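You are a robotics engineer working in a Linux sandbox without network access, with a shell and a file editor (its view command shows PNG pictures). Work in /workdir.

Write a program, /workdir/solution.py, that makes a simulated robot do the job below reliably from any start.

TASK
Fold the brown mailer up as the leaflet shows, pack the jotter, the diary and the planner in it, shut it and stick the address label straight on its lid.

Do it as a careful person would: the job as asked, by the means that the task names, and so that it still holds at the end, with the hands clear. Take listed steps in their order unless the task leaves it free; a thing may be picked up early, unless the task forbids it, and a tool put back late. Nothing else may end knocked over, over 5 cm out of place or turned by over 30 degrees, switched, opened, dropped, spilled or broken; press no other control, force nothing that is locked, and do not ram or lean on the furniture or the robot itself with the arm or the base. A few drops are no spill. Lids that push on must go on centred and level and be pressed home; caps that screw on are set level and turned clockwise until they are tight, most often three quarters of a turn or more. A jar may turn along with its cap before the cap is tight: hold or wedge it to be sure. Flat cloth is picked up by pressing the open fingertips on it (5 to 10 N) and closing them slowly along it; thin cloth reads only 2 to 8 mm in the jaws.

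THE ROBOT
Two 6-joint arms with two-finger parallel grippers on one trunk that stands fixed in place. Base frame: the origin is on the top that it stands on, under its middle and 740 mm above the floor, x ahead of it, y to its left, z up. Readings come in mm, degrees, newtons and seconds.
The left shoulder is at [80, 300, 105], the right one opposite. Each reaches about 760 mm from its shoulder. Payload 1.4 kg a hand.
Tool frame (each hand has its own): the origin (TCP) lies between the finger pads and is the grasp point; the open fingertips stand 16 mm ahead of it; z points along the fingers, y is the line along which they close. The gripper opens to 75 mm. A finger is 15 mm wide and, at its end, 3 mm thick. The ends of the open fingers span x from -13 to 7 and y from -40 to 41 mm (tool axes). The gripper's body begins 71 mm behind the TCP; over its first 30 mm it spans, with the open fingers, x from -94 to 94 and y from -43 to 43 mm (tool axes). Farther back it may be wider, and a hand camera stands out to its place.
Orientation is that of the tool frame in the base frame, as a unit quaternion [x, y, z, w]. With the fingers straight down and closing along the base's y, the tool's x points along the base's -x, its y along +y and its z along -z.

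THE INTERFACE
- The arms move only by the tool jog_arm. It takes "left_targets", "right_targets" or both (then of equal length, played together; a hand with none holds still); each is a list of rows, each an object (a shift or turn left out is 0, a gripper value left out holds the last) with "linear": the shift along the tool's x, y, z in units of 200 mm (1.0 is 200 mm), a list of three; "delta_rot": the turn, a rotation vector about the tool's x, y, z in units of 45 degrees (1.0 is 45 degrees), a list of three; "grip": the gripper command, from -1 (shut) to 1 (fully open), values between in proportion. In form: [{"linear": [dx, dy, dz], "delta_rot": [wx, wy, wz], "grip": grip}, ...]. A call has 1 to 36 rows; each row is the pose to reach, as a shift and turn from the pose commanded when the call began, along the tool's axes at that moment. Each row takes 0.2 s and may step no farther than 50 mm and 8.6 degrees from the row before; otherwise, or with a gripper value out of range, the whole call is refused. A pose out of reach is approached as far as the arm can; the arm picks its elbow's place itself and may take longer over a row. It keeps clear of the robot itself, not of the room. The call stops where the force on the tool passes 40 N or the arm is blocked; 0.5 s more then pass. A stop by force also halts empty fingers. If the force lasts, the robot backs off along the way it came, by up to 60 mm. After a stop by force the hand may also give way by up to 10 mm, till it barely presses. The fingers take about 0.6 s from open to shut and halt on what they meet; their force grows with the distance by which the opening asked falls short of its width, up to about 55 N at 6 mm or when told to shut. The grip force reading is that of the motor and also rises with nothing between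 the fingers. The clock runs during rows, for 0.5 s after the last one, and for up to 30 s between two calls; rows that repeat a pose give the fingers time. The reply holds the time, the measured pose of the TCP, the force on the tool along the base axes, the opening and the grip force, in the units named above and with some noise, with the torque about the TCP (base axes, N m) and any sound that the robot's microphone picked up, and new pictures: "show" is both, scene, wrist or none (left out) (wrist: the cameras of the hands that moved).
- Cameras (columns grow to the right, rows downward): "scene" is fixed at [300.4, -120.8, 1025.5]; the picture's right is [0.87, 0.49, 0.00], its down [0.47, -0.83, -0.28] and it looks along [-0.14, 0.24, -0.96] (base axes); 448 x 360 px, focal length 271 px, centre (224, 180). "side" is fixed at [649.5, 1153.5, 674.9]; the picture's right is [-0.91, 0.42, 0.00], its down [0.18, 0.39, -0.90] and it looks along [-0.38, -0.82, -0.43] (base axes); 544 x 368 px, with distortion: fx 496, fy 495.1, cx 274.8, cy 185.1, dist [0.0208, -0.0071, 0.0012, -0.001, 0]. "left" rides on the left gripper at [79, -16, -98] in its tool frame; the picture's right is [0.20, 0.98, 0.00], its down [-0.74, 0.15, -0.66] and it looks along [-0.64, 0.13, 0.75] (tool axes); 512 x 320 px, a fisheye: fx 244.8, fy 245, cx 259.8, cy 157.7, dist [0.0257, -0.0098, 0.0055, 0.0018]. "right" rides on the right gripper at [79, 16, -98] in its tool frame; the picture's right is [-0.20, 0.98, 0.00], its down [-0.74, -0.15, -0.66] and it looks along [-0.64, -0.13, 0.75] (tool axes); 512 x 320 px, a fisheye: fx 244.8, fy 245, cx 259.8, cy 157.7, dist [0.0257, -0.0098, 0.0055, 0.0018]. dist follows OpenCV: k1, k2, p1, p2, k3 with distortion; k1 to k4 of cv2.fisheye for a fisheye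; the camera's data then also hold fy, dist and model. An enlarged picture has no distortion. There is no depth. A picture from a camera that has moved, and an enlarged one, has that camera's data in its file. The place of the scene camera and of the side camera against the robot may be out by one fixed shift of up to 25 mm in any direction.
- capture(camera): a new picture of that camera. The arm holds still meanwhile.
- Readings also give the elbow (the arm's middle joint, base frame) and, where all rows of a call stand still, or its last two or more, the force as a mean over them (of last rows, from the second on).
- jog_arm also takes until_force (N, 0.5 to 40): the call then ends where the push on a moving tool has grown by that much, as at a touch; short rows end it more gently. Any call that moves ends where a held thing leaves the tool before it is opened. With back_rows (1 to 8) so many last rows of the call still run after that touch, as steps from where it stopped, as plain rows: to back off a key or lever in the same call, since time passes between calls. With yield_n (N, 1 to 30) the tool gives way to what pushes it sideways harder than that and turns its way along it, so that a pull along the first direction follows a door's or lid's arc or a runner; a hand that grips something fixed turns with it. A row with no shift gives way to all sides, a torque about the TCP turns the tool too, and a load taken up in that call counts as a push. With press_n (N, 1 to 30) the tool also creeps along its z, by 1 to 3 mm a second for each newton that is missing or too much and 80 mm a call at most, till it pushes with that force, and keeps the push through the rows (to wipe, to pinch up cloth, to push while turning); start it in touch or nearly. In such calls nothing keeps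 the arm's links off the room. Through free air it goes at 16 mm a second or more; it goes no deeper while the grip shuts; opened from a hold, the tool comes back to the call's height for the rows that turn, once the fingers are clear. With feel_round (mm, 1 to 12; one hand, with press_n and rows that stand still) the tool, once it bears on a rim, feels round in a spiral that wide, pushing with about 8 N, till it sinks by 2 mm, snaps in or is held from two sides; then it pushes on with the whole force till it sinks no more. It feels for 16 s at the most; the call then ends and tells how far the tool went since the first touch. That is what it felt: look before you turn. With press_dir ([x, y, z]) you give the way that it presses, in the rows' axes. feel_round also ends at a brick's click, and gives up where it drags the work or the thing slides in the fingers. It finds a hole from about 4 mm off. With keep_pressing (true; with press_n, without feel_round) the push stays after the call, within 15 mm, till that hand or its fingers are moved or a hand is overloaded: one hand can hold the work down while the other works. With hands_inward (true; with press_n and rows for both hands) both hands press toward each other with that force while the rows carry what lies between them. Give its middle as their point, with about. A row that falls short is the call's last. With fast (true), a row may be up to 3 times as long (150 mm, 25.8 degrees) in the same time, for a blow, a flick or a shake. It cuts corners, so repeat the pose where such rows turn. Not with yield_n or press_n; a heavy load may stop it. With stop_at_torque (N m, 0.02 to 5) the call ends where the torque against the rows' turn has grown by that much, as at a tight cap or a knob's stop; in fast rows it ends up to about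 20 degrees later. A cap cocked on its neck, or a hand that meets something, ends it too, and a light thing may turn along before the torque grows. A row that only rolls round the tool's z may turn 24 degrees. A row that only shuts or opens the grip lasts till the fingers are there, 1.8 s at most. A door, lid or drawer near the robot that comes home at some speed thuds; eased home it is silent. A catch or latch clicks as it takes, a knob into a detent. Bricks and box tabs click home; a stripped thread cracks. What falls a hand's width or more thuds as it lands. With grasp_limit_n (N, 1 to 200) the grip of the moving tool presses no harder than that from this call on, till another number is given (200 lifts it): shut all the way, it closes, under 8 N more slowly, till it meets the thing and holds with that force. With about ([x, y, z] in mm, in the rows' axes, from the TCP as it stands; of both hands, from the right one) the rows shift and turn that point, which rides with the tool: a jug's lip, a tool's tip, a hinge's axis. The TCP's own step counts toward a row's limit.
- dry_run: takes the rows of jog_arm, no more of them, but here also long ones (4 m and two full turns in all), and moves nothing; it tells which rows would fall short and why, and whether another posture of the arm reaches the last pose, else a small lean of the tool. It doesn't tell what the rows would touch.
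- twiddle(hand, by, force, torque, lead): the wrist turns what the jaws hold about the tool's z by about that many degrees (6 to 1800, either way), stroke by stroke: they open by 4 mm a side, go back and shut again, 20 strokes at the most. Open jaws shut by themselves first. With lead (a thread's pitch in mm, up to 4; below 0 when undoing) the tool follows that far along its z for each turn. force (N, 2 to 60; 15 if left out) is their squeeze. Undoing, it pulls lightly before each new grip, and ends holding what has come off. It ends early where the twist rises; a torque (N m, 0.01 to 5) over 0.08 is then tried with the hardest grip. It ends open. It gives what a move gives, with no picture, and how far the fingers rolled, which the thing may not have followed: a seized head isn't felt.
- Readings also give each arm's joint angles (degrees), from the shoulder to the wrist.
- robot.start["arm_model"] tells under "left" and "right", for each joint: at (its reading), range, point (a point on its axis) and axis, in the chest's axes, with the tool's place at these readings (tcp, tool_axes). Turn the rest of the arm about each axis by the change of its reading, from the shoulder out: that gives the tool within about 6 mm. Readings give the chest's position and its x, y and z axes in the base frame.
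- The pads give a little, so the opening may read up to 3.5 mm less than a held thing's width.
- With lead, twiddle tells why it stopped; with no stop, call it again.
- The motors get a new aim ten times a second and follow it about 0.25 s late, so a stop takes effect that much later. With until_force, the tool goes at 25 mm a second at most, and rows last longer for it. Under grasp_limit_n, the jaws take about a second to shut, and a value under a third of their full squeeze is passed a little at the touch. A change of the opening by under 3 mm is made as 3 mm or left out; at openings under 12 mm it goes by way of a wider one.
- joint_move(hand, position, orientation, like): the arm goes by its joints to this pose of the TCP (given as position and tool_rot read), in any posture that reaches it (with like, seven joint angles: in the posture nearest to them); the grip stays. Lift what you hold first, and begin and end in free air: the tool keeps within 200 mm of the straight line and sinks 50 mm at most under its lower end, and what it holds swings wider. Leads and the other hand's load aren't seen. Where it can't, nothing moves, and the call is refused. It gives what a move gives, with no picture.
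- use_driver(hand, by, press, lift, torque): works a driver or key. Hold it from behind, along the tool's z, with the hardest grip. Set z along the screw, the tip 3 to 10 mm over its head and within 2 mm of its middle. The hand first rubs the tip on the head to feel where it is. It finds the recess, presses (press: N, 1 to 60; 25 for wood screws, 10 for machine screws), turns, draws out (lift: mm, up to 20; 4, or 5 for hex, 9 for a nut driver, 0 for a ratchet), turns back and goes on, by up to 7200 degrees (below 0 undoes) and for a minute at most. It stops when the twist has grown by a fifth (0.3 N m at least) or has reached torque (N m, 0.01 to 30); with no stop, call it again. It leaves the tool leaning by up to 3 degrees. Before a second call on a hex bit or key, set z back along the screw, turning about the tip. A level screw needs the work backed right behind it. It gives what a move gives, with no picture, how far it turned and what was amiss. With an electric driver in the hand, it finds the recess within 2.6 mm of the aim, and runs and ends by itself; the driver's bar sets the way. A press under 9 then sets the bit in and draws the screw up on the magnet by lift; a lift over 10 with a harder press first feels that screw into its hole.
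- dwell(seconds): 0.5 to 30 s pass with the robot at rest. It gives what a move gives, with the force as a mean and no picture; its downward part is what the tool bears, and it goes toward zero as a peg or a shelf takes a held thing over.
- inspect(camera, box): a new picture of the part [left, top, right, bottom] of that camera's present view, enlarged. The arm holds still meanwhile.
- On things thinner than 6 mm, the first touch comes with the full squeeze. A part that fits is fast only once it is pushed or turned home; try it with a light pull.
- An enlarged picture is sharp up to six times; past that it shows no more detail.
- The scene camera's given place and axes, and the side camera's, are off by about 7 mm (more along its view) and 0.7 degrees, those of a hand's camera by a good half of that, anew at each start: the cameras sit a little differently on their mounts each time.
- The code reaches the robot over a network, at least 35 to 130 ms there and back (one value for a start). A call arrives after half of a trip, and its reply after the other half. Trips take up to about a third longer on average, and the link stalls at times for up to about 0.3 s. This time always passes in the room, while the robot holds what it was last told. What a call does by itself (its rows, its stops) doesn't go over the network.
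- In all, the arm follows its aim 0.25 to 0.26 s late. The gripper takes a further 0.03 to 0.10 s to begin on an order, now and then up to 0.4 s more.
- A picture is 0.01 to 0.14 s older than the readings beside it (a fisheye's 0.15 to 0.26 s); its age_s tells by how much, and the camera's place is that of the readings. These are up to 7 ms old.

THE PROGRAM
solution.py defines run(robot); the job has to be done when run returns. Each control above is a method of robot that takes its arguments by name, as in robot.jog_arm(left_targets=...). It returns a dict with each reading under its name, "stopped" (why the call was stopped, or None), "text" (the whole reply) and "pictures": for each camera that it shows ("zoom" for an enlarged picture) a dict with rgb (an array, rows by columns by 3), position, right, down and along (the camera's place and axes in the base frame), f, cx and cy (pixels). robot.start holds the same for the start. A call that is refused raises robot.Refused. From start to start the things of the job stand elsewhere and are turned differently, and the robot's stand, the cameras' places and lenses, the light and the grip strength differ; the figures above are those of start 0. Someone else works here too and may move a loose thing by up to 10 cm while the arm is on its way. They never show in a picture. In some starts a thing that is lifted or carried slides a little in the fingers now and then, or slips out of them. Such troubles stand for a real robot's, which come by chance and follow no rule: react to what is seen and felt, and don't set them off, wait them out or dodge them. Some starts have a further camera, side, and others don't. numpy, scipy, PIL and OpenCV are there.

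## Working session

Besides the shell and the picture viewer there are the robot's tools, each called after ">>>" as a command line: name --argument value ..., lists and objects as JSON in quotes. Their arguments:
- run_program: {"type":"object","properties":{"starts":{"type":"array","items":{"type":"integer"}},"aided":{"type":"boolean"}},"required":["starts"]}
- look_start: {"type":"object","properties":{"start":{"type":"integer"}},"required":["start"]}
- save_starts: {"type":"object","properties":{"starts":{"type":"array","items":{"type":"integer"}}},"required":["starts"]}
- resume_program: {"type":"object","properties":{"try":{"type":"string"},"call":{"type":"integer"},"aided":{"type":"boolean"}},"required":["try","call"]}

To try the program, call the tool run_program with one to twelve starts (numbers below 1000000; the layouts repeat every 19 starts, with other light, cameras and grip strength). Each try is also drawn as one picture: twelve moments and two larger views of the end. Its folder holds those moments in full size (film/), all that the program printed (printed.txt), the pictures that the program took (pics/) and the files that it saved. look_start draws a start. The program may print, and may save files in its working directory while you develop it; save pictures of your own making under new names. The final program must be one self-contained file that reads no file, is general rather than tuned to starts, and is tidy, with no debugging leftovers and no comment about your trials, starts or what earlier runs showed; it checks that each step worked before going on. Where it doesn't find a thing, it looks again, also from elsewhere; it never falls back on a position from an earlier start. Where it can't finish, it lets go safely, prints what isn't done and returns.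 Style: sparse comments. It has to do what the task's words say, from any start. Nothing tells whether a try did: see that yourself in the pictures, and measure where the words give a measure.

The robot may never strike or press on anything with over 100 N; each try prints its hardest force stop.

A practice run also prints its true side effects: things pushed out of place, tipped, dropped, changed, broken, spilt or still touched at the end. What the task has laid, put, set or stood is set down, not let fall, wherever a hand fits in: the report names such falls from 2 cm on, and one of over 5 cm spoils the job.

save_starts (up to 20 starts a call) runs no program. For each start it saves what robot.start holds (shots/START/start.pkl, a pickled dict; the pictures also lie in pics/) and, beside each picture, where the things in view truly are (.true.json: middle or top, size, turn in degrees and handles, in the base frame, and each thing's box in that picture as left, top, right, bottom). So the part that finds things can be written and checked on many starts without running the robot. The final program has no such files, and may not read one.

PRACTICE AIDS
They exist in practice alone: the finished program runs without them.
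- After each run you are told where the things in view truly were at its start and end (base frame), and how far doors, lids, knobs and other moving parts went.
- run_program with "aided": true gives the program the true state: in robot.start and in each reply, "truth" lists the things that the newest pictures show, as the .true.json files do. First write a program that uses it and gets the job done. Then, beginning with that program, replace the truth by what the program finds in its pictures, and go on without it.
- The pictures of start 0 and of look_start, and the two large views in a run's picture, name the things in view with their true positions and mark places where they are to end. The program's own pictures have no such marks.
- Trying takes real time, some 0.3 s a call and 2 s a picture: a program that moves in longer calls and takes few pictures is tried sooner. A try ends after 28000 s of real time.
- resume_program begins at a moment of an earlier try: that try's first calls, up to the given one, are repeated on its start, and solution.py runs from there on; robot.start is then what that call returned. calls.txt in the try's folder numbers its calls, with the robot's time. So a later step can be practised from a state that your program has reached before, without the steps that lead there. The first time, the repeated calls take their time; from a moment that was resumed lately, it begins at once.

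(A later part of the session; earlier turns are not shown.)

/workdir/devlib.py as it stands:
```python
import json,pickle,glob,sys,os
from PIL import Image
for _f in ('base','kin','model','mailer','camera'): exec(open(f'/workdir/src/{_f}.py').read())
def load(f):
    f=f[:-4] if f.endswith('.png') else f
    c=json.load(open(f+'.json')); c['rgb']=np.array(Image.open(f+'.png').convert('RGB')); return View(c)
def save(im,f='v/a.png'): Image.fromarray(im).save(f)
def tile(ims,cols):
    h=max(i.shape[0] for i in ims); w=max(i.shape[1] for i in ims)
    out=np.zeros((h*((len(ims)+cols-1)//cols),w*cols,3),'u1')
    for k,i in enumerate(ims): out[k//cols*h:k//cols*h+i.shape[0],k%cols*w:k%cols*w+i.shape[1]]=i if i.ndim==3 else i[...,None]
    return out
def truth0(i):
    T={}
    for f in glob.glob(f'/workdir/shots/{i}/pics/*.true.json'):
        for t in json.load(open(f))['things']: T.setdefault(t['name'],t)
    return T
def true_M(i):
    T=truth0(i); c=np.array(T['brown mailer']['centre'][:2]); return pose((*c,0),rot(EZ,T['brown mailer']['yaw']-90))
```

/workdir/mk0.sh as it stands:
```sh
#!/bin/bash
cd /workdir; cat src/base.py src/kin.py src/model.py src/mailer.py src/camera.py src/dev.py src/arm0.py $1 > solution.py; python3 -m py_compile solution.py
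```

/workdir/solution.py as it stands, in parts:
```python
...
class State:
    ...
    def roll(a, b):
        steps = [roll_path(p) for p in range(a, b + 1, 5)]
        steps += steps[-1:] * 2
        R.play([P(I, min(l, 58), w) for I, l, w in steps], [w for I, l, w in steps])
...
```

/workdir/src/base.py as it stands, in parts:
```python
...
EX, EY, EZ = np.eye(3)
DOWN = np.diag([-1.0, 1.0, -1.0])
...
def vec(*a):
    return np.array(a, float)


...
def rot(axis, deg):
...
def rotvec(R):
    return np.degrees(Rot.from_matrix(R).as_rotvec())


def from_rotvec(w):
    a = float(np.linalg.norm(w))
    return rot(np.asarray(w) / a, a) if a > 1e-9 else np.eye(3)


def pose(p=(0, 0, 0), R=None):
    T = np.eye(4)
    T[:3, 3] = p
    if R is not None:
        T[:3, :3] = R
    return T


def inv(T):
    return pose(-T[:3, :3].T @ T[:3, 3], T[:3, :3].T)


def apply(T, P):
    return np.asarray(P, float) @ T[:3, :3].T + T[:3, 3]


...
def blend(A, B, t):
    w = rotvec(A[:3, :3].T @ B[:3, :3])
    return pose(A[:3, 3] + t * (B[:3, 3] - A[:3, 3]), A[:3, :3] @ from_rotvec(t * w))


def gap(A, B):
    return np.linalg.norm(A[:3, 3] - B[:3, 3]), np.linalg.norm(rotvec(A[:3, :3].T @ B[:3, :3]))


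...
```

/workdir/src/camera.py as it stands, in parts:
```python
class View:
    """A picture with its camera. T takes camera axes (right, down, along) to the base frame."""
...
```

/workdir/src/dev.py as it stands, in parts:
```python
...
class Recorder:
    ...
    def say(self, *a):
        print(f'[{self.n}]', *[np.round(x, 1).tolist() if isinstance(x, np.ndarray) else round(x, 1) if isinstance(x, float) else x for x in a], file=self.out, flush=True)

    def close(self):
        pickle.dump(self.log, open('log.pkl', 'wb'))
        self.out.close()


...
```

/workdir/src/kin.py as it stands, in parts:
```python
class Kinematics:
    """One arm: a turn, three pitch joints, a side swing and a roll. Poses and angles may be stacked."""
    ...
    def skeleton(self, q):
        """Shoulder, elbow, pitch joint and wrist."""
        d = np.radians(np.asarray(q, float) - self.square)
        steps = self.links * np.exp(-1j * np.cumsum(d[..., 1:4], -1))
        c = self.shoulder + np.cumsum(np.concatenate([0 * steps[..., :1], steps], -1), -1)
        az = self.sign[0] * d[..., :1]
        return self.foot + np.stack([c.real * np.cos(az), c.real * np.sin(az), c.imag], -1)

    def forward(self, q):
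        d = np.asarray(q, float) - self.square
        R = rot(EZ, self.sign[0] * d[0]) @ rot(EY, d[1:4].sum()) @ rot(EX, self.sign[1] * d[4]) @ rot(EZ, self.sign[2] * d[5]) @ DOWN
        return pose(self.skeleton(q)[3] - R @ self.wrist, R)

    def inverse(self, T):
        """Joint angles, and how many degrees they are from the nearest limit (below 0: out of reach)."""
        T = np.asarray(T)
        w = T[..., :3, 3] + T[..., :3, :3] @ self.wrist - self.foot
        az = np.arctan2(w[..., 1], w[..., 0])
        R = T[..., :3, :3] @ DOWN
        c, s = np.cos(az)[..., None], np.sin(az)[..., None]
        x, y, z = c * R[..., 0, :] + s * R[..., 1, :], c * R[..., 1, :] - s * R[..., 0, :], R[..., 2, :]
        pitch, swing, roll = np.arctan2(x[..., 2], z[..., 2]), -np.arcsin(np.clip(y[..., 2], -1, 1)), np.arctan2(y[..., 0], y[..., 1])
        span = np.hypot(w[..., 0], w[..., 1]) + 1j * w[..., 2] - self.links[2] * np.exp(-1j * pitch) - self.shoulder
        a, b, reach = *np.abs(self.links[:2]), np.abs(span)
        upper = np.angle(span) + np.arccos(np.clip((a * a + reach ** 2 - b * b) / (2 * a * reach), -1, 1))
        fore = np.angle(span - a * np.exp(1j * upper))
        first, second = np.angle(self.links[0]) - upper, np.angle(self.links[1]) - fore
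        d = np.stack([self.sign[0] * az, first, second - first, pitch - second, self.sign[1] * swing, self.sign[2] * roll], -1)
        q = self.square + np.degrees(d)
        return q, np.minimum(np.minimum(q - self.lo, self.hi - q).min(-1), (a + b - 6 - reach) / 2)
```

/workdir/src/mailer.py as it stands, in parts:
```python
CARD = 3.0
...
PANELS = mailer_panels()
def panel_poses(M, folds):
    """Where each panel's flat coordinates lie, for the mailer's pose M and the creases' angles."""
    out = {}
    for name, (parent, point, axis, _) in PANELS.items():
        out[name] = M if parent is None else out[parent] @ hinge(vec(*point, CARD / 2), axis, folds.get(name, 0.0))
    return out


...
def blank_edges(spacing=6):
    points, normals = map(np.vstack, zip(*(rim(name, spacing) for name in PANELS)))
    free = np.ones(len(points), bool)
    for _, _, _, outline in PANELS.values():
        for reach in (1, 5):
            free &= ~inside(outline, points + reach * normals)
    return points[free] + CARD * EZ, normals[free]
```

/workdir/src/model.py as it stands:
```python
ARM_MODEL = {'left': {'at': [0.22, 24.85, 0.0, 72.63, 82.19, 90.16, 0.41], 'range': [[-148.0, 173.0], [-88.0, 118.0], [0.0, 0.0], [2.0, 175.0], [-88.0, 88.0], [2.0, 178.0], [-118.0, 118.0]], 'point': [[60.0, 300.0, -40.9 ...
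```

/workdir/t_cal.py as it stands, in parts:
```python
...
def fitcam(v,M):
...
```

```bash
cd /workdir; mkdir -p old; cp -r src old/src3; cp src/clear.py old/fine.py
python3 - <<'E'
s=open('src/kin.py').read()
a=s.index('    def forward'); b=s.index('    def inverse')
s=s[:a]+'''    def forward(self, q):
        d = np.radians(np.asarray(q, float) - self.square)
        R = (spin(2, self.sign[0] * d[..., 0]) @ spin(1, d[..., 1:4].sum(-1)) @ spin(0, self.sign[1] * d[..., 4])
             @ spin(2, self.sign[2] * d[..., 5]) @ DOWN)
        T = np.zeros(d.shape[:-1] + (4, 4))
        T[..., :3, :3], T[..., :3, 3], T[..., 3, 3] = R, self.skeleton(q)[..., 3, :] - R @ self.wrist, 1
        return T

'''+s[b:]
s='''def spin(axis, radians):
    i, j = (axis + 1) % 3, (axis + 2) % 3
    R = np.zeros(np.shape(radians) + (3, 3))
    R[..., axis, axis] = 1
    R[..., i, i] = R[..., j, j] = np.cos(radians)
    R[..., j, i], R[..., i, j] = np.sin(radians), -np.sin(radians)
    return R


'''+s
open('src/kin.py','w').write(s)
E
cat >> src/base.py <<'E'


def shift(T, d):
    return pose(T[:3, 3] + d, T[:3, :3])


def flat_pose(x, y, yaw, z=0.0):
    return pose((x, y, z), rot(EZ, yaw))


def heading(v):
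    return math.degrees(math.atan2(v[1], v[0]))


def yaw_of(T):
    return heading(T[:3, 1]) - 90


def toward(az, lean, roll=0):
    """Fingers leaning from straight down toward an azimuth; at roll 0 the camera trails them."""
    return rot(EZ, az) @ rot(EY, -lean) @ DOWN @ rot(EZ, roll)


def tip_at(p, R, part=(-2, 0, 16)):
    return pose(np.asarray(p, float) - R @ np.asarray(part, float), R)
E
cat > src/solids.py <<'E'
def hand_balls(side, opening):
    """The hand as balls (x, y, z, radius) in tool axes."""
    finger = np.array([(-2, 2, 10, 7), (-6, 3, -3, 10), (-8, 5, -20, 13), (-28, 6, -24, 12), (-10, 10, -42, 16),
                       (-38, 10, -44, 16), (-66, 11, -52, 14)], float) + (0, opening / 2, 0, 0)
    half, s = max(31, opening / 2 + 17), -1 if side == 'left' else 1
    body = [(x, y, -72, 18) for x in (-78, -44, -10) for y in np.linspace(-half, half, 4)]
    rest = [(-44, 0, -100, 33), (-44, 0, -135, 34), (-44, 0, -166, 36),
            (15, 5 * s, -116, 10), (50, 11 * s, -112, 10), (86, 17 * s, -105, 19)]
    return np.vstack([finger, finger * (1, -1, 1, 1), body, rest])


def moved(T, balls):
    centres = balls[:, :3] @ np.swapaxes(T[..., :3, :3], -1, -2) + T[..., None, :3, 3]
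    return np.concatenate([centres, np.broadcast_to(balls[:, 3:], centres.shape[:-1] + (1,))], -1)


def link_balls(kin, q):
    p = kin.skeleton(q)
    t = np.linspace(0, 1, 8)[:, None]
    centres = np.concatenate([p[..., i, None, :] + u * (p[..., i + 1, None, :] - p[..., i, None, :])
                              for i, u in ((0, t[2:]), (1, t[1:]), (2, t[3::4]))], -2)
    return np.concatenate([centres, np.full(centres.shape[:-1] + (1,), 40.0)], -1)


def ball_gap(a, b):
    d = np.linalg.norm(a[..., :, None, :3] - b[:, :3], axis=-1) - a[..., :, None, 3] - b[:, 3]
    return d.min((-1, -2))


def prism(T, outline, low, high):
    """The planes of a convex outline, raised from low to high in the frame T: twelve sides, then two faces."""
    hull = cv2.convexHull(np.array(outline, np.float32))[:, 0].astype(float)
    hull, sides = np.resize(hull, (12, 2)), np.resize(np.roll(hull, -1, 0) - hull, (12, 2))
    flat = sides[:, ::-1] * (1, -1) / np.linalg.norm(sides, axis=1)[:, None]
    normals = np.vstack([np.c_[flat, np.zeros(12)], EZ, -EZ]) @ T[:3, :3].T
    return np.c_[normals, np.r_[(flat * hull).sum(1), high, -low] + normals @ T[:3, 3]]


def block(T, x, y, low, high):
    return prism(T, [(x[0], y[0]), (x[1], y[0]), (x[1], y[1]), (x[0], y[1])], low, high)


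def post(p, r, high):
    return prism(pose((*p[:2], 0)), [(r * math.cos(a), r * math.sin(a)) for a in np.arange(8) * math.pi / 4], 0, high)


def solid_gaps(solids, balls):
    """The clearance between the balls and each solid."""
    planes = np.asarray(solids, np.float32).transpose(1, 0, 2)
    points = balls[..., :3].astype(np.float32)
    d = [points @ p[:, :3].T - p[:, 3] for p in planes]
    side, face = np.maximum.reduce(d[:12]), np.maximum(d[12], d[13])
    depth = np.hypot(np.maximum(side, 0), np.maximum(face, 0)) + np.minimum(np.maximum(side, face), 0)
    return (depth - balls[..., 3:]).min(-2)
E
cat > src/arm.py <<'E'
class Trouble(Exception):
    pass


class Arm:
    """Poses are the true ones: the motors' readings, corrected by the offsets that the hand camera has shown."""

    SPEED = vec(1, 1, 1, 0.6, 0.6, 0.4)

    def __init__(self, rig, side):
        self.rig, self.side = rig, side
        self.kin = Kinematics(rig.start['arm_model'][side], np.array(rig.start['chest position']))
        self.offsets, self.trim, self.mount = np.zeros(6), np.zeros(6), np.eye(4)
        self.load = np.zeros((0, 4))
        self.read(rig.start)
        self.told, self.goal = self.shown, self.T

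    def read(self, reply):
        s = self.side + '_'
        if s + 'position' in reply:
            self.shown = pose(reply[s + 'position'], Rot.from_quat(reply[s + 'tool_rot']).as_matrix())
            self.reading = self.kin.inverse(self.shown)[0]
            self.force, self.opening = np.array(reply[s + 'contact_force']), reply[s + 'opening']

    @property
    def q(self):
        return self.reading + self.offsets

    @property
    def T(self):
        return self.kin.forward(self.q)

    def solve(self, G):
        """True joint angles, and the motors' margin to their limits."""
        q, margin = self.kin.inverse(G)
        return q, np.minimum(margin + 3, self.margin(q))

    def margin(self, q):
        return np.minimum(q - self.offsets - self.kin.lo, self.kin.hi - q + self.offsets).min(-1)

    def balls(self, q=None, opening=None):
        q = self.q if q is None else q
        hand = np.vstack([hand_balls(self.side, self.opening if opening is None else opening), self.load])
        return np.concatenate([moved(self.kin.forward(q), hand), link_balls(self.kin, q)], -2)

    def clearance(self, q, solids, opening=None):
        balls = self.balls(q, opening)
        others = np.vstack([self.other.balls(), self.rig.columns[self.other.side]])
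        own = ball_gap(balls[..., :-15, :], self.rig.columns[self.side])
        return np.minimum(np.minimum(solid_gaps(solids, balls).min(-1), own), ball_gap(balls, others) - 15)

    def rows(self, path, widths):
        """Rows for the true poses, cut up where a step would be too long."""
        aims = self.kin.forward(self.kin.inverse(np.array(path))[0] - self.offsets + self.trim)
        at, out = self.told, []
        for G, width in zip(aims, widths):
            d, a = gap(at, G)
            n = max(1, math.ceil(d / 48), math.ceil(a / 8.3))
            out += [(blend(at, G, (i + 1) / n), width) for i in range(n)]
            at = G
        return out

    def follow(self, path, widths=None, hold=0, **how):
        return self.rig.jog({self: (path, widths)}, hold, **how)

    def line(self, *goals, step=15, turn=6, width=None, hold=0, **how):
        path = stepped([self.goal, *goals], step, turn)
        return self.follow(path, [width] * len(path), hold, **how)

    def grip(self, width, **how):
        self.follow([self.goal], [width], **how)
        return self.opening

    def settle(self, within=1.5, times=3):
        for _ in range(times):
            d, a = gap(self.T, self.goal)
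            if d < within and a < within:
                break
            self.trim = self.trim + self.kin.inverse(self.goal)[0] - self.q
            self.follow([self.goal], hold=1)

    def route(self, q0, q1, solids, opening):
        """A way through joint space that keeps its distance, by two trees grown toward each other."""
        ends = np.array([q0, q1])
        room = self.clearance(ends, solids, opening) - 1

        def length(a, b):
            return np.linalg.norm((a - b) * self.SPEED, axis=-1)

        def free(a, b):
            q = np.linspace(a, b, 2 + int(length(a, b) / 1.5))
            need = np.minimum(25, (room + 0.8 * np.maximum(length(q[:, None], ends) - 2, 0)).min(-1))
            bad = self.clearance(q, solids, opening) < need
            return q[:bad.argmax()] if bad.any() else q, not bad.any()

        way = [q0, q1] if free(q0, q1)[1] else None
        trees, random = ([[q0]], [[q1]]), np.random.default_rng(0)
        for i in range(400):
            if way:
                break
            target = q0 + random.random() * (q1 - q0) + random.normal(size=6) * (8 + i / 10) / self.SPEED
            target = np.clip(target, self.kin.lo + self.offsets + 5, self.kin.hi + self.offsets - 5)
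            branches = []
            for tree in trees[::1 if i % 2 else -1]:
                branch = tree[length(np.array([b[-1] for b in tree]), target).argmin()]
                part, reached = free(branch[-1], target)
                if len(part) < 3 and not reached:
                    break
                target = part[-1]
                tree.append(branch + [target])
                branches.append(tree[-1])
            if len(branches) == 2 and reached:
                way = trees[0][-1] + trees[1][-1][-2::-1]
        if not way:
            raise Trouble(f'no free way for the {self.side} arm')
        for _ in range(3 if len(way) > 2 else 0):
            fine = np.vstack([np.linspace(a, b, 3, endpoint=False) for a, b in zip(way, way[1:])] + [way[-1]])[::-1]
            way, i = [fine[0]], 0
            while i < len(fine) - 1:
                i = next((j for j in range(len(fine) - 1, i + 1, -1) if free(fine[i], fine[j])[1]), i + 1)
                way.append(fine[i])
        return way if np.allclose(way[0], q0) else way[::-1]

    def travel(self, G, width=None):
        q1, margin = self.solve(G)
        if margin < 0:
            raise Trouble(f'out of reach for the {self.side} arm')
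        if width is not None and abs(width - self.opening) > 4:
            self.grip(width)
        way = self.route(self.kin.inverse(self.goal)[0], q1, self.rig.solids(), self.opening)
        path = []
        for a, b in zip(way, way[1:]):
            n = 2 + int(np.abs((b - a) * self.SPEED).max() / 2.5)
            path += list(self.kin.forward(a + (b - a) * np.sin(np.linspace(0, math.pi / 2, n)[1:, None]) ** 2))
        self.trim = 0 * self.trim
        if not self.follow(path):
            raise Trouble(f'the {self.side} arm was stopped on its way')


def stepped(poses, step, turn):
    path = []
    for A, B in zip(poses, poses[1:]):
        d, a = gap(A, B)
        n = max(1, math.ceil(d / step), math.ceil(a / turn))
        path += [blend(A, B, (i + 1) / n) for i in range(n)]
    return path


class Rig:
    def __init__(self, robot):
        self.robot, self.start = robot, robot.start
        self.left, self.right = self.arms = Arm(self, 'left'), Arm(self, 'right')
        self.left.other, self.right.other = self.right, self.left
        self.columns = {a.side: np.array([(*a.kin.foot[:2], z, 50) for z in (20, 60, 100)]) for a in self.arms}

    def call(self, name, **arguments):
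        reply = getattr(self.robot, name)(**arguments)
        for arm in self.arms:
            arm.read(reply)
        return reply

    def jog(self, moves, hold=0, **how):
        """Plays each arm's path; tells whether they came to their ends."""
        plans = {arm: arm.rows(path, widths or [None] * len(path)) for arm, (path, widths) in moves.items()}
        n = max(map(len, plans.values())) + hold
        for i in range(0, n, 36):
            targets = {}
            for arm, plan in plans.items():
                part, back = (plan + plan[-1:] * n)[i:min(n, i + 36)], inv(arm.told)
                targets[arm.side + '_targets'] = [
                    {'linear': ((back @ G)[:3, 3] / 200).tolist(), 'delta_rot': (rotvec((back @ G)[:3, :3]) / 45).tolist(),
                     **({} if w is None else {'grip': float(np.clip(w / 37.5 - 1, -1, 1))})} for G, w in part]
                arm.told, arm.goal = part[-1][0], moves[arm][0][-1]
            self.reply = self.call('jog_arm', **targets, **how)
            if self.reply['stopped'] or any('out of reach' in key for key in self.reply):
                for arm in plans:
                    arm.told, arm.goal, arm.trim = arm.shown, arm.T, np.zeros(6)
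                return False
        return True
E
cat > src/dev1.py <<'E'
class DevRig(Rig):
    def __init__(self, robot):
        if 'arm_model' not in robot.start:
            robot.start['arm_model'] = ARM_MODEL
            robot.start['chest position'] = [0, 0, 105]
        super().__init__(robot)
        self.say = robot.say
        self.M, self.folds = None, {}

    def call(self, name, **kw):
        r = super().call(name, **kw)
        if name in ('jog_arm', 'joint_move'):
            extra = {k[:20]: str(v)[:70] for k, v in r.items() if not k.startswith(('left_', 'right_', 'chest', 'text', 'truth', 'pictures', 'clock', 'left joints', 'right joints')) and v}
            for h in self.arms:
                if h.side + '_targets' in kw or kw.get('hand') == h.side:
                    self.say(h.side[0], r['clock'], np.round(h.T[:3, 3]).astype(int), 'e', np.round(h.T[:3, 3] - h.goal[:3, 3]).astype(int), 'F', np.round(h.force).astype(int), 'o', h.opening, extra or '')
        return r

    def solids(self):
        I = np.eye(4)
        out = [block(I, (-300, 400), (-900, 900), -40, 0), block(I, (-300, 340), (-900, -380), 0, 240), block(I, (-300, 400), (-380, 20), 0, 36),
               block(I, (-300, -70), (-900, 900), 0, 400), block(I, (-300, 400), (390, 900), 0, 80), post((0, 0), 45, 1500)]
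        if self.M is not None:
            out += [prism(T, PANELS[n][3], 0, CARD) for n, T in panel_poses(self.M, self.folds).items()]
        return out


def run(robot):
    rec = Recorder(robot)
    try:
        rig = DevRig(rec)
        main(rig, rig.left, rig.right, rec.say)
    except Exception:
        import traceback
        rec.say(traceback.format_exc()[-900:])
        print('EXC')
    finally:
        rec.close()
E
cat > mk1.sh <<'E'
#!/bin/bash
cd /workdir; for f in src/base.py src/kin.py src/model.py src/solids.py src/mailer.py src/camera.py src/arm.py src/dev.py src/dev1.py "$@"; do cat $f; echo; echo; done > solution.py; python3 -m py_compile solution.py
E
chmod +x mk1.sh
cat > exp/c1.py <<'E'
def main(rig, L, R, say):
    t = [t for t in rig.start['truth'] if t['name'] == 'brown mailer'][0]
    M = flat_pose(*t['centre'][:2], t['yaw'] - 90)
    P = apply(M, blank_edges(25)[0])
    rng = np.random.default_rng(1)
    rec = []
    for A, park in ((L, None), (R, None)):
        v = View(rig.start['pictures'][A.side])
        X = inv(A.shown) @ v.T
        q = rng.uniform(A.kin.lo + 8, A.kin.hi - 8, (400000, 6))
        T = A.kin.forward(q)
        C = T @ X
        d = M[:3, 3] + (-30, 0, 0) - C[:, :3, 3]
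        n = np.linalg.norm(d, axis=1)
        ok = (n < 400) & ((d * C[:, :3, 2]).sum(1) / n > .9) & (C[:, 2, 3] > 130) & (T[:, 2, 3] > 50) & (T[:, 2, 3] < 260) & (T[:, 2, 2] < .1)
        q = q[ok][:600]
        q = q[A.clearance(q, rig.solids()) > 30]
        pick = [0]
        while len(pick) < 18:
            pick.append(np.linalg.norm((q[:, None] - q[pick]) * (2, 1, 1, 1, 1, .4), axis=2).min(1).argmax())
        todo = list(q[pick])
        while todo:
            g = todo.pop(int(np.argmin([np.linalg.norm((x - A.q) * A.SPEED) for x in todo])))
            try:
                A.travel(A.kin.forward(g))
            except Trouble as e:
                say(str(e))
                continue
            A.follow([A.goal])
            say('qerr', A.q - g)
            pic = rig.call('capture', camera=A.side)['pictures'][A.side]
            rec.append((A.side, g, A.reading, A.shown, pic))
        A.travel(pose((430, 420 if A is L else -300, 140), DOWN))
    pic = rig.call('inspect', camera='scene', box=[100, 60, 380, 290])['pictures']['zoom']
    pickle.dump((M, rec, pic, rig.start['arm_model']), open('cal.pkl', 'wb'))
E
./mk1.sh exp/c1.py; cat > t_route.py <<'E'
exec(open('solution.py').read())
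import time
class Fake:
    start=pickle.load(open('shots/1/start.pkl','rb')); say=print
rig=DevRig(Fake); L,R=rig.arms
for A,G in ((L,pose((300,150,60),toward(-90,60,90))),(R,pose((300,0,80),toward(90,62,90))),(L,pose((430,420,140),DOWN))):
    t=time.time(); q1,m=A.solve(G); w=A.route(A.q,q1,rig.solids(),75); print(m,len(w),time.time()-t)
print(Fake.start.keys())
E
python3 t_route.py
```

```text
-58.540247801313 3 0.10598540306091309
37.00737475100748 3 0.06968426704406738
-5.068278215476354 2 0.0034313201904296875
dict_keys(['stopped', 'text', 'clock', 'left_position', 'left_tool_rot', 'left_contact_force', 'left_torque', 'left_opening', 'left_grip_force', 'left_joint angles', 'left_elbow', 'right_position', 'right_tool_rot', 'right_contact_force', 'right_torque', 'right_opening', 'right_grip_force', 'right_joint angles', 'right_elbow', 'chest position', 'chest axes', 'pictures', 'arm_model'])
```

```bash
cd /workdir; sed -i 's/A.travel(pose((430, 420 if A is L else -300, 140), DOWN))/A.travel(pose((470, 520, 170), toward(28, 30)) if A is L else pose((470, -300, 170), toward(0, 30)))/' exp/c1.py; ./mk1.sh exp/c1.py
```

```text
(no output)
```

>>> run_program --starts '[1,3,10]' --aided true

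```text
start 1: the program ran to its end; ended at 188 s after 113 calls; force stops 0; side effects: none; picture: runs/024_start1/film.png
truly, at the start (base frame, mm): brown mailer middle [240.0, 153.0, 2.0], turned 84.0 degrees; jotter middle [303.0, -129.0, 8.0], turned 105.0 degrees; brown mailer inside top [236.0, 154.0, 3.0], turned 84.0 degrees; diary middle [193.0, -196.0, 8.0], turned 93.0 degrees; planner middle [83.0, -112.0, 8.0], turned 106.0 degrees; address label middle [217.0, 475.0, 75.0], turned 107.0 degrees; brown mailer right front ear middle [341.0, 265.0, 2.0], turned to -0.0 degrees (shut 90.0, open 0.0); spare roller middle [258.0, -350.0, 17.0], turned 90.0 degrees; brown mailer right wall top middle [256.0, 319.0, 2.0], turned to 0.0 degrees (shut 90.0, open 0.0); brown mailer right outer wall middle [253.0, 284.0, 2.0], turned to -0.0 degrees (shut 90.0, open 0.0); brown mailer right inner wall middle [259.0, 354.0, 2.0], turned to 0.0 degrees (shut 90.0, open 0.0); brown mailer front wall middle [331.0, 144.0, 2.0], turned to 0.0 degrees (shut 90.0, open 0.0); brown mailer right back ear middle [162.0, 283.0, 2.0], turned to 0.0 degrees (shut 90.0, open 0.0); nylon spacer middle [198.0, -500.0, 122.0], turned 90.0 degrees; rubber roller middle [198.0, -500.0, 145.0], turned 90.0 degrees; worn roller middle [198.0, -500.0, 99.0], turned 90.0 degrees
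truly, at the end (base frame, mm): brown mailer middle [240.0, 153.0, 2.0], turned 84.0 degrees; jotter middle [303.0, -129.0, 8.0], turned 105.0 degrees; brown mailer inside top [236.0, 154.0, 3.0], turned 84.0 degrees; diary middle [193.0, -196.0, 8.0], turned 93.0 degrees; planner middle [83.0, -112.0, 8.0], turned 106.0 degrees; address label middle [217.0, 475.0, 75.0], turned 107.0 degrees; spare roller middle [258.0, -350.0, 17.0], turned 90.0 degrees; brown mailer right inner wall middle [259.0, 354.0, 2.0], turned to 0.0 degrees (shut 90.0, open 0.0); brown mailer right front ear middle [341.0, 265.0, 2.0], turned to -0.0 degrees (shut 90.0, open 0.0); label feeder middle [176.0, 462.0, 38.0], turned 107.0 degrees; brown mailer right wall top middle [256.0, 319.0, 2.0], turned to 0.0 degrees (shut 90.0, open 0.0); steel collar middle [198.0, -500.0, 167.0], turned 90.0 degrees; bronze bush middle [198.0, -500.0, 178.0], turned 90.0 degrees; rubber roller middle [198.0, -500.0, 145.0], turned 90.0 degrees; spindle nut middle [198.0, -500.0, 191.0], turned 90.0 degrees; nylon spacer middle [198.0, -500.0, 122.0], turned 90.0 degrees
truly, parts that move: brown mailer right front ear turns from 90 (shut) to 0 (open) degrees: -0 at the start, -0 to -0 on the way, -0 at the end; brown mailer right wall top turns from 90 (shut) to 0 (open) degrees: 0 at the start, 0 to 0 on the way, 0 at the end; brown mailer right outer wall turns from 90 (shut) to 0 (open) degrees: -0 at the start, -0 to -0 on the way, -0 at the end; brown mailer right inner wall turns from 90 (shut) to 0 (open) degrees: 0 at the start, 0 to 0 on the way, 0 at the end; brown mailer front wall turns from 90 (shut) to 0 (open) degrees: 0 at the start, 0 to 0 on the way, 0 at the end; brown mailer right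 back ear turns from 90 (shut) to 0 (open) degrees: 0 at the start, 0 to 0 on the way, 0 at the end; brown mailer back wall turns from 90 (shut) to 0 (open) degrees: -0 at the start, -0 to -0 on the way, -0 at the end; brown mailer left front ear turns from 90 (shut) to 0 (open) degrees: -0 at the start, -0 to -0 on the way, -0 at the end

start 3: the program ran to its end; ended at 198 s after 114 calls; force stops 0; side effects: none; picture: runs/024_start3/film.png
truly, at the start (base frame, mm): brown mailer middle [256.0, 107.0, 2.0], turned 91.0 degrees; jotter middle [296.0, -214.0, 8.0], turned 100.0 degrees; brown mailer inside top [252.0, 107.0, 3.0], turned 91.0 degrees; diary middle [177.0, -162.0, 8.0], turned 73.0 degrees; planner middle [56.0, -124.0, 8.0], turned 72.0 degrees; address label middle [224.0, 481.0, 75.0], turned 107.0 degrees; brown mailer right front ear middle [344.0, 229.0, 2.0], turned to -0.0 degrees (shut 90.0, open 0.0); spare roller middle [258.0, -350.0, 17.0], turned 90.0 degrees; brown mailer right inner wall middle [253.0, 309.0, 2.0], turned to 0.0 degrees (shut 90.0, open 0.0); brown mailer right wall top middle [254.0, 274.0, 2.0], turned to 0.0 degrees (shut 90.0, open 0.0); brown mailer right outer wall middle [254.0, 238.0, 2.0], turned to -0.0 degrees (shut 90.0, open 0.0); brown mailer front wall middle [347.0, 108.0, 2.0], turned to 0.0 degrees (shut 90.0, open 0.0); brown mailer right back ear middle [164.0, 226.0, 2.0], turned to 0.0 degrees (shut 90.0, open 0.0); brown mailer left inner wall middle [259.0, -95.0, 2.0], turned to 0.0 degrees (shut 90.0, open 0.0); nylon spacer middle [198.0, -500.0, 122.0], turned 90.0 degrees; rubber roller middle [198.0, -500.0, 145.0], turned 90.0 degrees
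truly, at the end (base frame, mm): brown mailer middle [256.0, 107.0, 2.0], turned 91.0 degrees; jotter middle [296.0, -214.0, 8.0], turned 100.0 degrees; brown mailer inside top [252.0, 107.0, 3.0], turned 91.0 degrees; diary middle [177.0, -162.0, 8.0], turned 73.0 degrees; planner middle [56.0, -124.0, 8.0], turned 72.0 degrees; address label middle [224.0, 481.0, 75.0], turned 107.0 degrees; spare roller middle [258.0, -350.0, 17.0], turned 90.0 degrees; label feeder middle [183.0, 469.0, 38.0], turned 107.0 degrees; brown mailer left inner wall middle [259.0, -95.0, 2.0], turned to 0.0 degrees (shut 90.0, open 0.0); steel collar middle [198.0, -500.0, 167.0], turned 90.0 degrees; bronze bush middle [198.0, -500.0, 178.0], turned 90.0 degrees; rubber roller middle [198.0, -500.0, 145.0], turned 90.0 degrees; spindle nut middle [198.0, -500.0, 191.0], turned 90.0 degrees; nylon spacer middle [198.0, -500.0, 122.0], turned 90.0 degrees; brown mailer right inner wall middle [253.0, 309.0, 2.0], turned to 0.0 degrees (shut 90.0, open 0.0); worn roller middle [198.0, -500.0, 99.0], turned 90.0 degrees
truly, parts that move: brown mailer right front ear turns from 90 (shut) to 0 (open) degrees: -0 at the start, -0 to -0 on the way, -0 at the end; brown mailer right inner wall turns from 90 (shut) to 0 (open) degrees: 0 at the start, 0 to 0 on the way, 0 at the end; brown mailer right wall top turns from 90 (shut) to 0 (open) degrees: 0 at the start, 0 to 0 on the way, 0 at the end; brown mailer right outer wall turns from 90 (shut) to 0 (open) degrees: -0 at the start, -0 to -0 on the way, -0 at the end; brown mailer front wall turns from 90 (shut) to 0 (open) degrees: 0 at the start, 0 to 0 on the way, 0 at the end; brown mailer right back ear turns from 90 (shut) to 0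 (open) degrees: 0 at the start, 0 to 0 on the way, 0 at the end; brown mailer left inner wall turns from 90 (shut) to 0 (open) degrees: 0 at the start, 0 to 0 on the way, 0 at the end; brown mailer left front ear turns from 90 (shut) to 0 (open) degrees: -0 at the start, -0 to -0 on the way, -0 at the end

start 10: the program ran to its end; ended at 171 s after 96 calls; force stops 0; side effects: none; picture: runs/024_start10/film.png
truly, at the start (base frame, mm): brown mailer middle [219.0, 213.0, 2.0], turned 93.0 degrees; jotter middle [268.0, -135.0, 8.0], turned 68.0 degrees; brown mailer inside top [215.0, 213.0, 3.0], turned 93.0 degrees; diary middle [149.0, -94.0, 8.0], turned 77.0 degrees; planner middle [39.0, -91.0, 8.0], turned 91.0 degrees; address label middle [281.0, 514.0, 75.0], turned 90.0 degrees; brown mailer right front ear middle [302.0, 339.0, 2.0], turned to -0.0 degrees (shut 90.0, open 0.0); brown mailer front wall middle [310.0, 218.0, 2.0], turned to 0.0 degrees (shut 90.0, open 0.0); spare roller middle [208.0, -300.0, 17.0], turned 90.0 degrees; brown mailer right outer wall middle [211.0, 344.0, 2.0], turned to -0.0 degrees (shut 90.0, open 0.0); brown mailer right wall top middle [209.0, 380.0, 2.0], turned to 0.0 degrees (shut 90.0, open 0.0); brown mailer left front ear middle [316.0, 97.0, 2.0], turned to -0.0 degrees (shut 90.0, open 0.0); brown mailer right inner wall middle [207.0, 415.0, 2.0], turned to 0.0 degrees (shut 90.0, open 0.0); label feeder middle [238.0, 514.0, 38.0], turned 90.0 degrees; rubber roller middle [148.0, -450.0, 145.0], turned 90.0 degrees; worn roller middle [148.0, -450.0, 99.0], turned 90.0 degrees
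truly, at the end (base frame, mm): brown mailer middle [219.0, 213.0, 2.0], turned 93.0 degrees; jotter middle [268.0, -135.0, 8.0], turned 68.0 degrees; brown mailer inside top [215.0, 213.0, 3.0], turned 93.0 degrees; diary middle [149.0, -94.0, 8.0], turned 77.0 degrees; planner middle [39.0, -91.0, 8.0], turned 91.0 degrees; address label middle [281.0, 514.0, 75.0], turned 90.0 degrees; label feeder middle [238.0, 514.0, 38.0], turned 90.0 degrees; spare roller middle [208.0, -300.0, 17.0], turned 90.0 degrees; brown mailer right front ear middle [302.0, 339.0, 2.0], turned to -0.0 degrees (shut 90.0, open 0.0); brown mailer right inner wall middle [207.0, 415.0, 2.0], turned to 0.0 degrees (shut 90.0, open 0.0); brown mailer right wall top middle [209.0, 380.0, 2.0], turned to 0.0 degrees (shut 90.0, open 0.0); steel collar middle [148.0, -450.0, 167.0], turned 90.0 degrees; rubber roller middle [148.0, -450.0, 145.0], turned 90.0 degrees; spindle nut middle [148.0, -450.0, 191.0], turned 90.0 degrees; brown mailer right outer wall middle [211.0, 344.0, 2.0], turned to -0.0 degrees (shut 90.0, open 0.0); worn roller middle [148.0, -450.0, 99.0], turned 90.0 degrees
truly, parts that move: brown mailer right front ear turns from 90 (shut) to 0 (open) degrees: -0 at the start, -0 to -0 on the way, -0 at the end; brown mailer front wall turns from 90 (shut) to 0 (open) degrees: 0 at the start, 0 to 0 on the way, 0 at the end; brown mailer right outer wall turns from 90 (shut) to 0 (open) degrees: -0 at the start, -0 to -0 on the way, -0 at the end; brown mailer right wall top turns from 90 (shut) to 0 (open) degrees: 0 at the start, 0 to 0 on the way, 0 at the end; brown mailer left front ear turns from 90 (shut) to 0 (open) degrees: -0 at the start, -0 to -0 on the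 way, -0 at the end; brown mailer right inner wall turns from 90 (shut) to 0 (open) degrees: 0 at the start, 0 to 0 on the way, 0 at the end; brown mailer back wall turns from 90 (shut) to 0 (open) degrees: -0 at the start, -0 to -0 on the way, -0 at the end; brown mailer right back ear turns from 90 (shut) to 0 (open) degrees: 0 at the start, 0 to 0 on the way, 0 at the end
```

```bash
cd /workdir; grep -v "qerr" runs/024_start10/log.txt | cut -c1-200 | head -8; grep -h "stopped\|reach\|no free" runs/024*/log.txt | cut -c1-220| head; grep qerr runs/024_start1/log.txt | head -14
cat > t_cal3.py <<'E'
exec(open('t_cal.py').read().split("if __name__")[0])
def data(d):
    M,rec,pic,model=pickle.load(open(d+'/cal.pkl','rb')); D=[]; ims=[]
    for side,g,q,T,pic in rec:
        v=View(pic); p,C,n,e,im=fitcam(v,M)
        if n>70 and e<.3: D.append((side,q,T,inv(T)@v.T,C,v,g)); ims.append(im)
        else: print('bad',side,n,e)
    return M,D,{s:Kinematics(model[s],vec(0,0,105)) for s in model},ims
for d in sorted(glob.glob('runs/024*')):
    M,D,K,ims=data(d); pickle.dump((M,[x[:5]+x[6:] for x in D]),open(d+'/fit.pkl','wb'))
    def res(p):
        out=[]; W=M@flat_pose(*p[24:27])@inv(M)
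        for s,q,T,X,C,v,g in D:
            a=p[:12] if s=='left' else p[12:24]
            Cm=K[s].forward(q+a[:6])@X@pose(a[6:9],from_rotvec(a[9:12])); C=W@C
            out+=[Cm[:3,3]-C[:3,3],3*rotvec(Cm[:3,:3]@C[:3,:3].T)]
        pr=np.r_[[4]*6,[3]*3,[.4]*3]
        return np.concatenate(out+[p[:12]/pr,p[12:24]/pr,p[24:]/.5])
    r=least_squares(res,np.zeros(27)+.01,loss='soft_l1'); print(d,r.x[:12],r.x[12:24],r.x[24:],sep='\n'); e=r.fun[:-27].reshape(-1,6); print('rms',np.sqrt((e**2).mean(0)),'max',abs(e).max(0))
E
python3 t_cal3.py
```

```text
[1] l 4.3 [262, 248, 62] e [0, 1, 0] F [2, 0, 0] o 75.0 
[2] l 5.1 [262, 248, 62] e [0, 1, 0] F [3, 0, 1] o 75.0 
[4] l 8.4 [205, 233, 70] e [0, -1, 0] F [1, -2, -1] o 75.0 
[5] l 9.2 [205, 233, 70] e [0, -1, 0] F [1, 0, 0] o 75.0 
[7] l 12.7 [185, 130, 72] e [0, 1, 0] F [1, 0, -2] o 75.0 
[8] l 13.5 [185, 130, 72] e [0, 1, 0] F [1, 2, 0] o 75.0 
[10] l 16.2 [295, 187, 82] e [-1, -1, -1] F [-1, -1, 0] o 75.0 
[11] l 17.0 [295, 187, 82] e [-1, -1, -1] F [-2, 0, 0] o 75.0 
[16] the left arm was stopped on its way
[17] the left arm was stopped on its way
[30] the left arm was stopped on its way
[31] the left arm was stopped on its way
[32] the left arm was stopped on its way
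[33] the left arm was stopped on its way
[34] the left arm was stopped on its way
[94] out of reach for the right arm
[2] qerr [-0.0, -0.1, -0.1, 0.2, 0.2, 0.2]
[5] qerr [0.1, -0.3, 0.1, -0.1, -0.5, -0.3]
[8] qerr [0.6, 0.0, -0.1, 0.3, -0.2, 0.8]
[11] qerr [-0.4, 0.0, 0.1, -0.2, -0.2, -0.1]
[14] qerr [0.1, -0.3, 0.2, -0.3, -0.2, -0.2]
[17] qerr [0.1, 0.0, -0.1, 0.3, 0.2, 0.0]
[20] qerr [0.3, 0.4, -0.1, 0.0, 0.3, -0.1]
[23] qerr [0.1, 0.2, -0.2, 0.0, 0.1, 0.1]
[26] qerr [-0.0, -0.2, 0.1, -0.2, -0.2, 0.1]
[29] qerr [-0.1, 0.1, -0.3, 0.3, -0.0, -0.3]
[32] qerr [0.4, -1.1, 1.4, -2.8, 0.1, 2.4]
[35] qerr [0.1, -0.2, 0.4, -0.6, -0.4, 0.5]
[38] qerr [-0.0, 0.2, -0.4, 0.4, -0.3, -0.1]
[41] qerr [-0.0, -0.1, 0.2, -0.3, -0.3, 0.3]
bad left 132 1.3484605173107846
bad left 42 1.103828587958524
bad right 244 0.30121764201372947
bad right 222 0.36312599433140064
bad right 150 0.35594674513415553
runs/024_start1
[ 1.   0.6 -0.1  0.4  4.3 -4.8 -1.1 -0.3  4.1  0.5 -0.5 -0.2]
[ 0.4  1.7 -2.   2.3  1.4 -4.9  1.6 -2.9 -7.2  0.1  0.1 -0. ]
[-1.9  5.   0.4]
rms [3.6 2.4 2.5 1.3 1.9 1. ] max [15.5  6.  10.3  3.2  8.   3.2]
bad left 173 0.6217686528943387
bad right 85 0.37908584946830365
bad right 129 0.6831400885954869
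bad right 284 0.3765175355721819
bad right 261 0.4661904725493551
bad right 108 0.6424470644143945
runs/024_start10
[ 0.2 -1.   1.6 -3.  -0.2  1.1 -5.6 -1.1 -6.2  0.1 -0.1  0.1]
[-0.3  0.9 -0.5  1.4  0.6  0.8  2.5  2.1 -0.3  0.   0.1  0. ]
[ 2.1 -1.5 -0.1]
rms [1.9 1.6 2.  1.2 1.5 1. ] max [4.7 5.1 5.1 3.1 4.2 2.3]
bad left 160 0.40771427106261854
bad left 116 0.49118424792942117
bad left 131 0.34453906321778005
bad left 144 0.5590623469745337
bad right 260 0.35927023695548366
bad right 51 0.14068836812482896
bad right 214 0.3232616276939678
bad right 209 0.40086787039084987
bad right 225 0.3038141125789009
runs/024_start3
[ 0.4 -0.   1.   0.4  2.   4.5 -0.7  2.7 -2.4  0.1 -0.1 -0.1]
[ 0.1  0.7  0.   2.2  1.7  1.7  1.7 -0.2 -1.9 -0.4 -0.4 -0.5]
[-4.5 -0.1 -0.1]
rms [2.  2.  1.7 1.  0.8 1.2] max [6.2 6.7 4.4 3.4 1.5 5. ]
```

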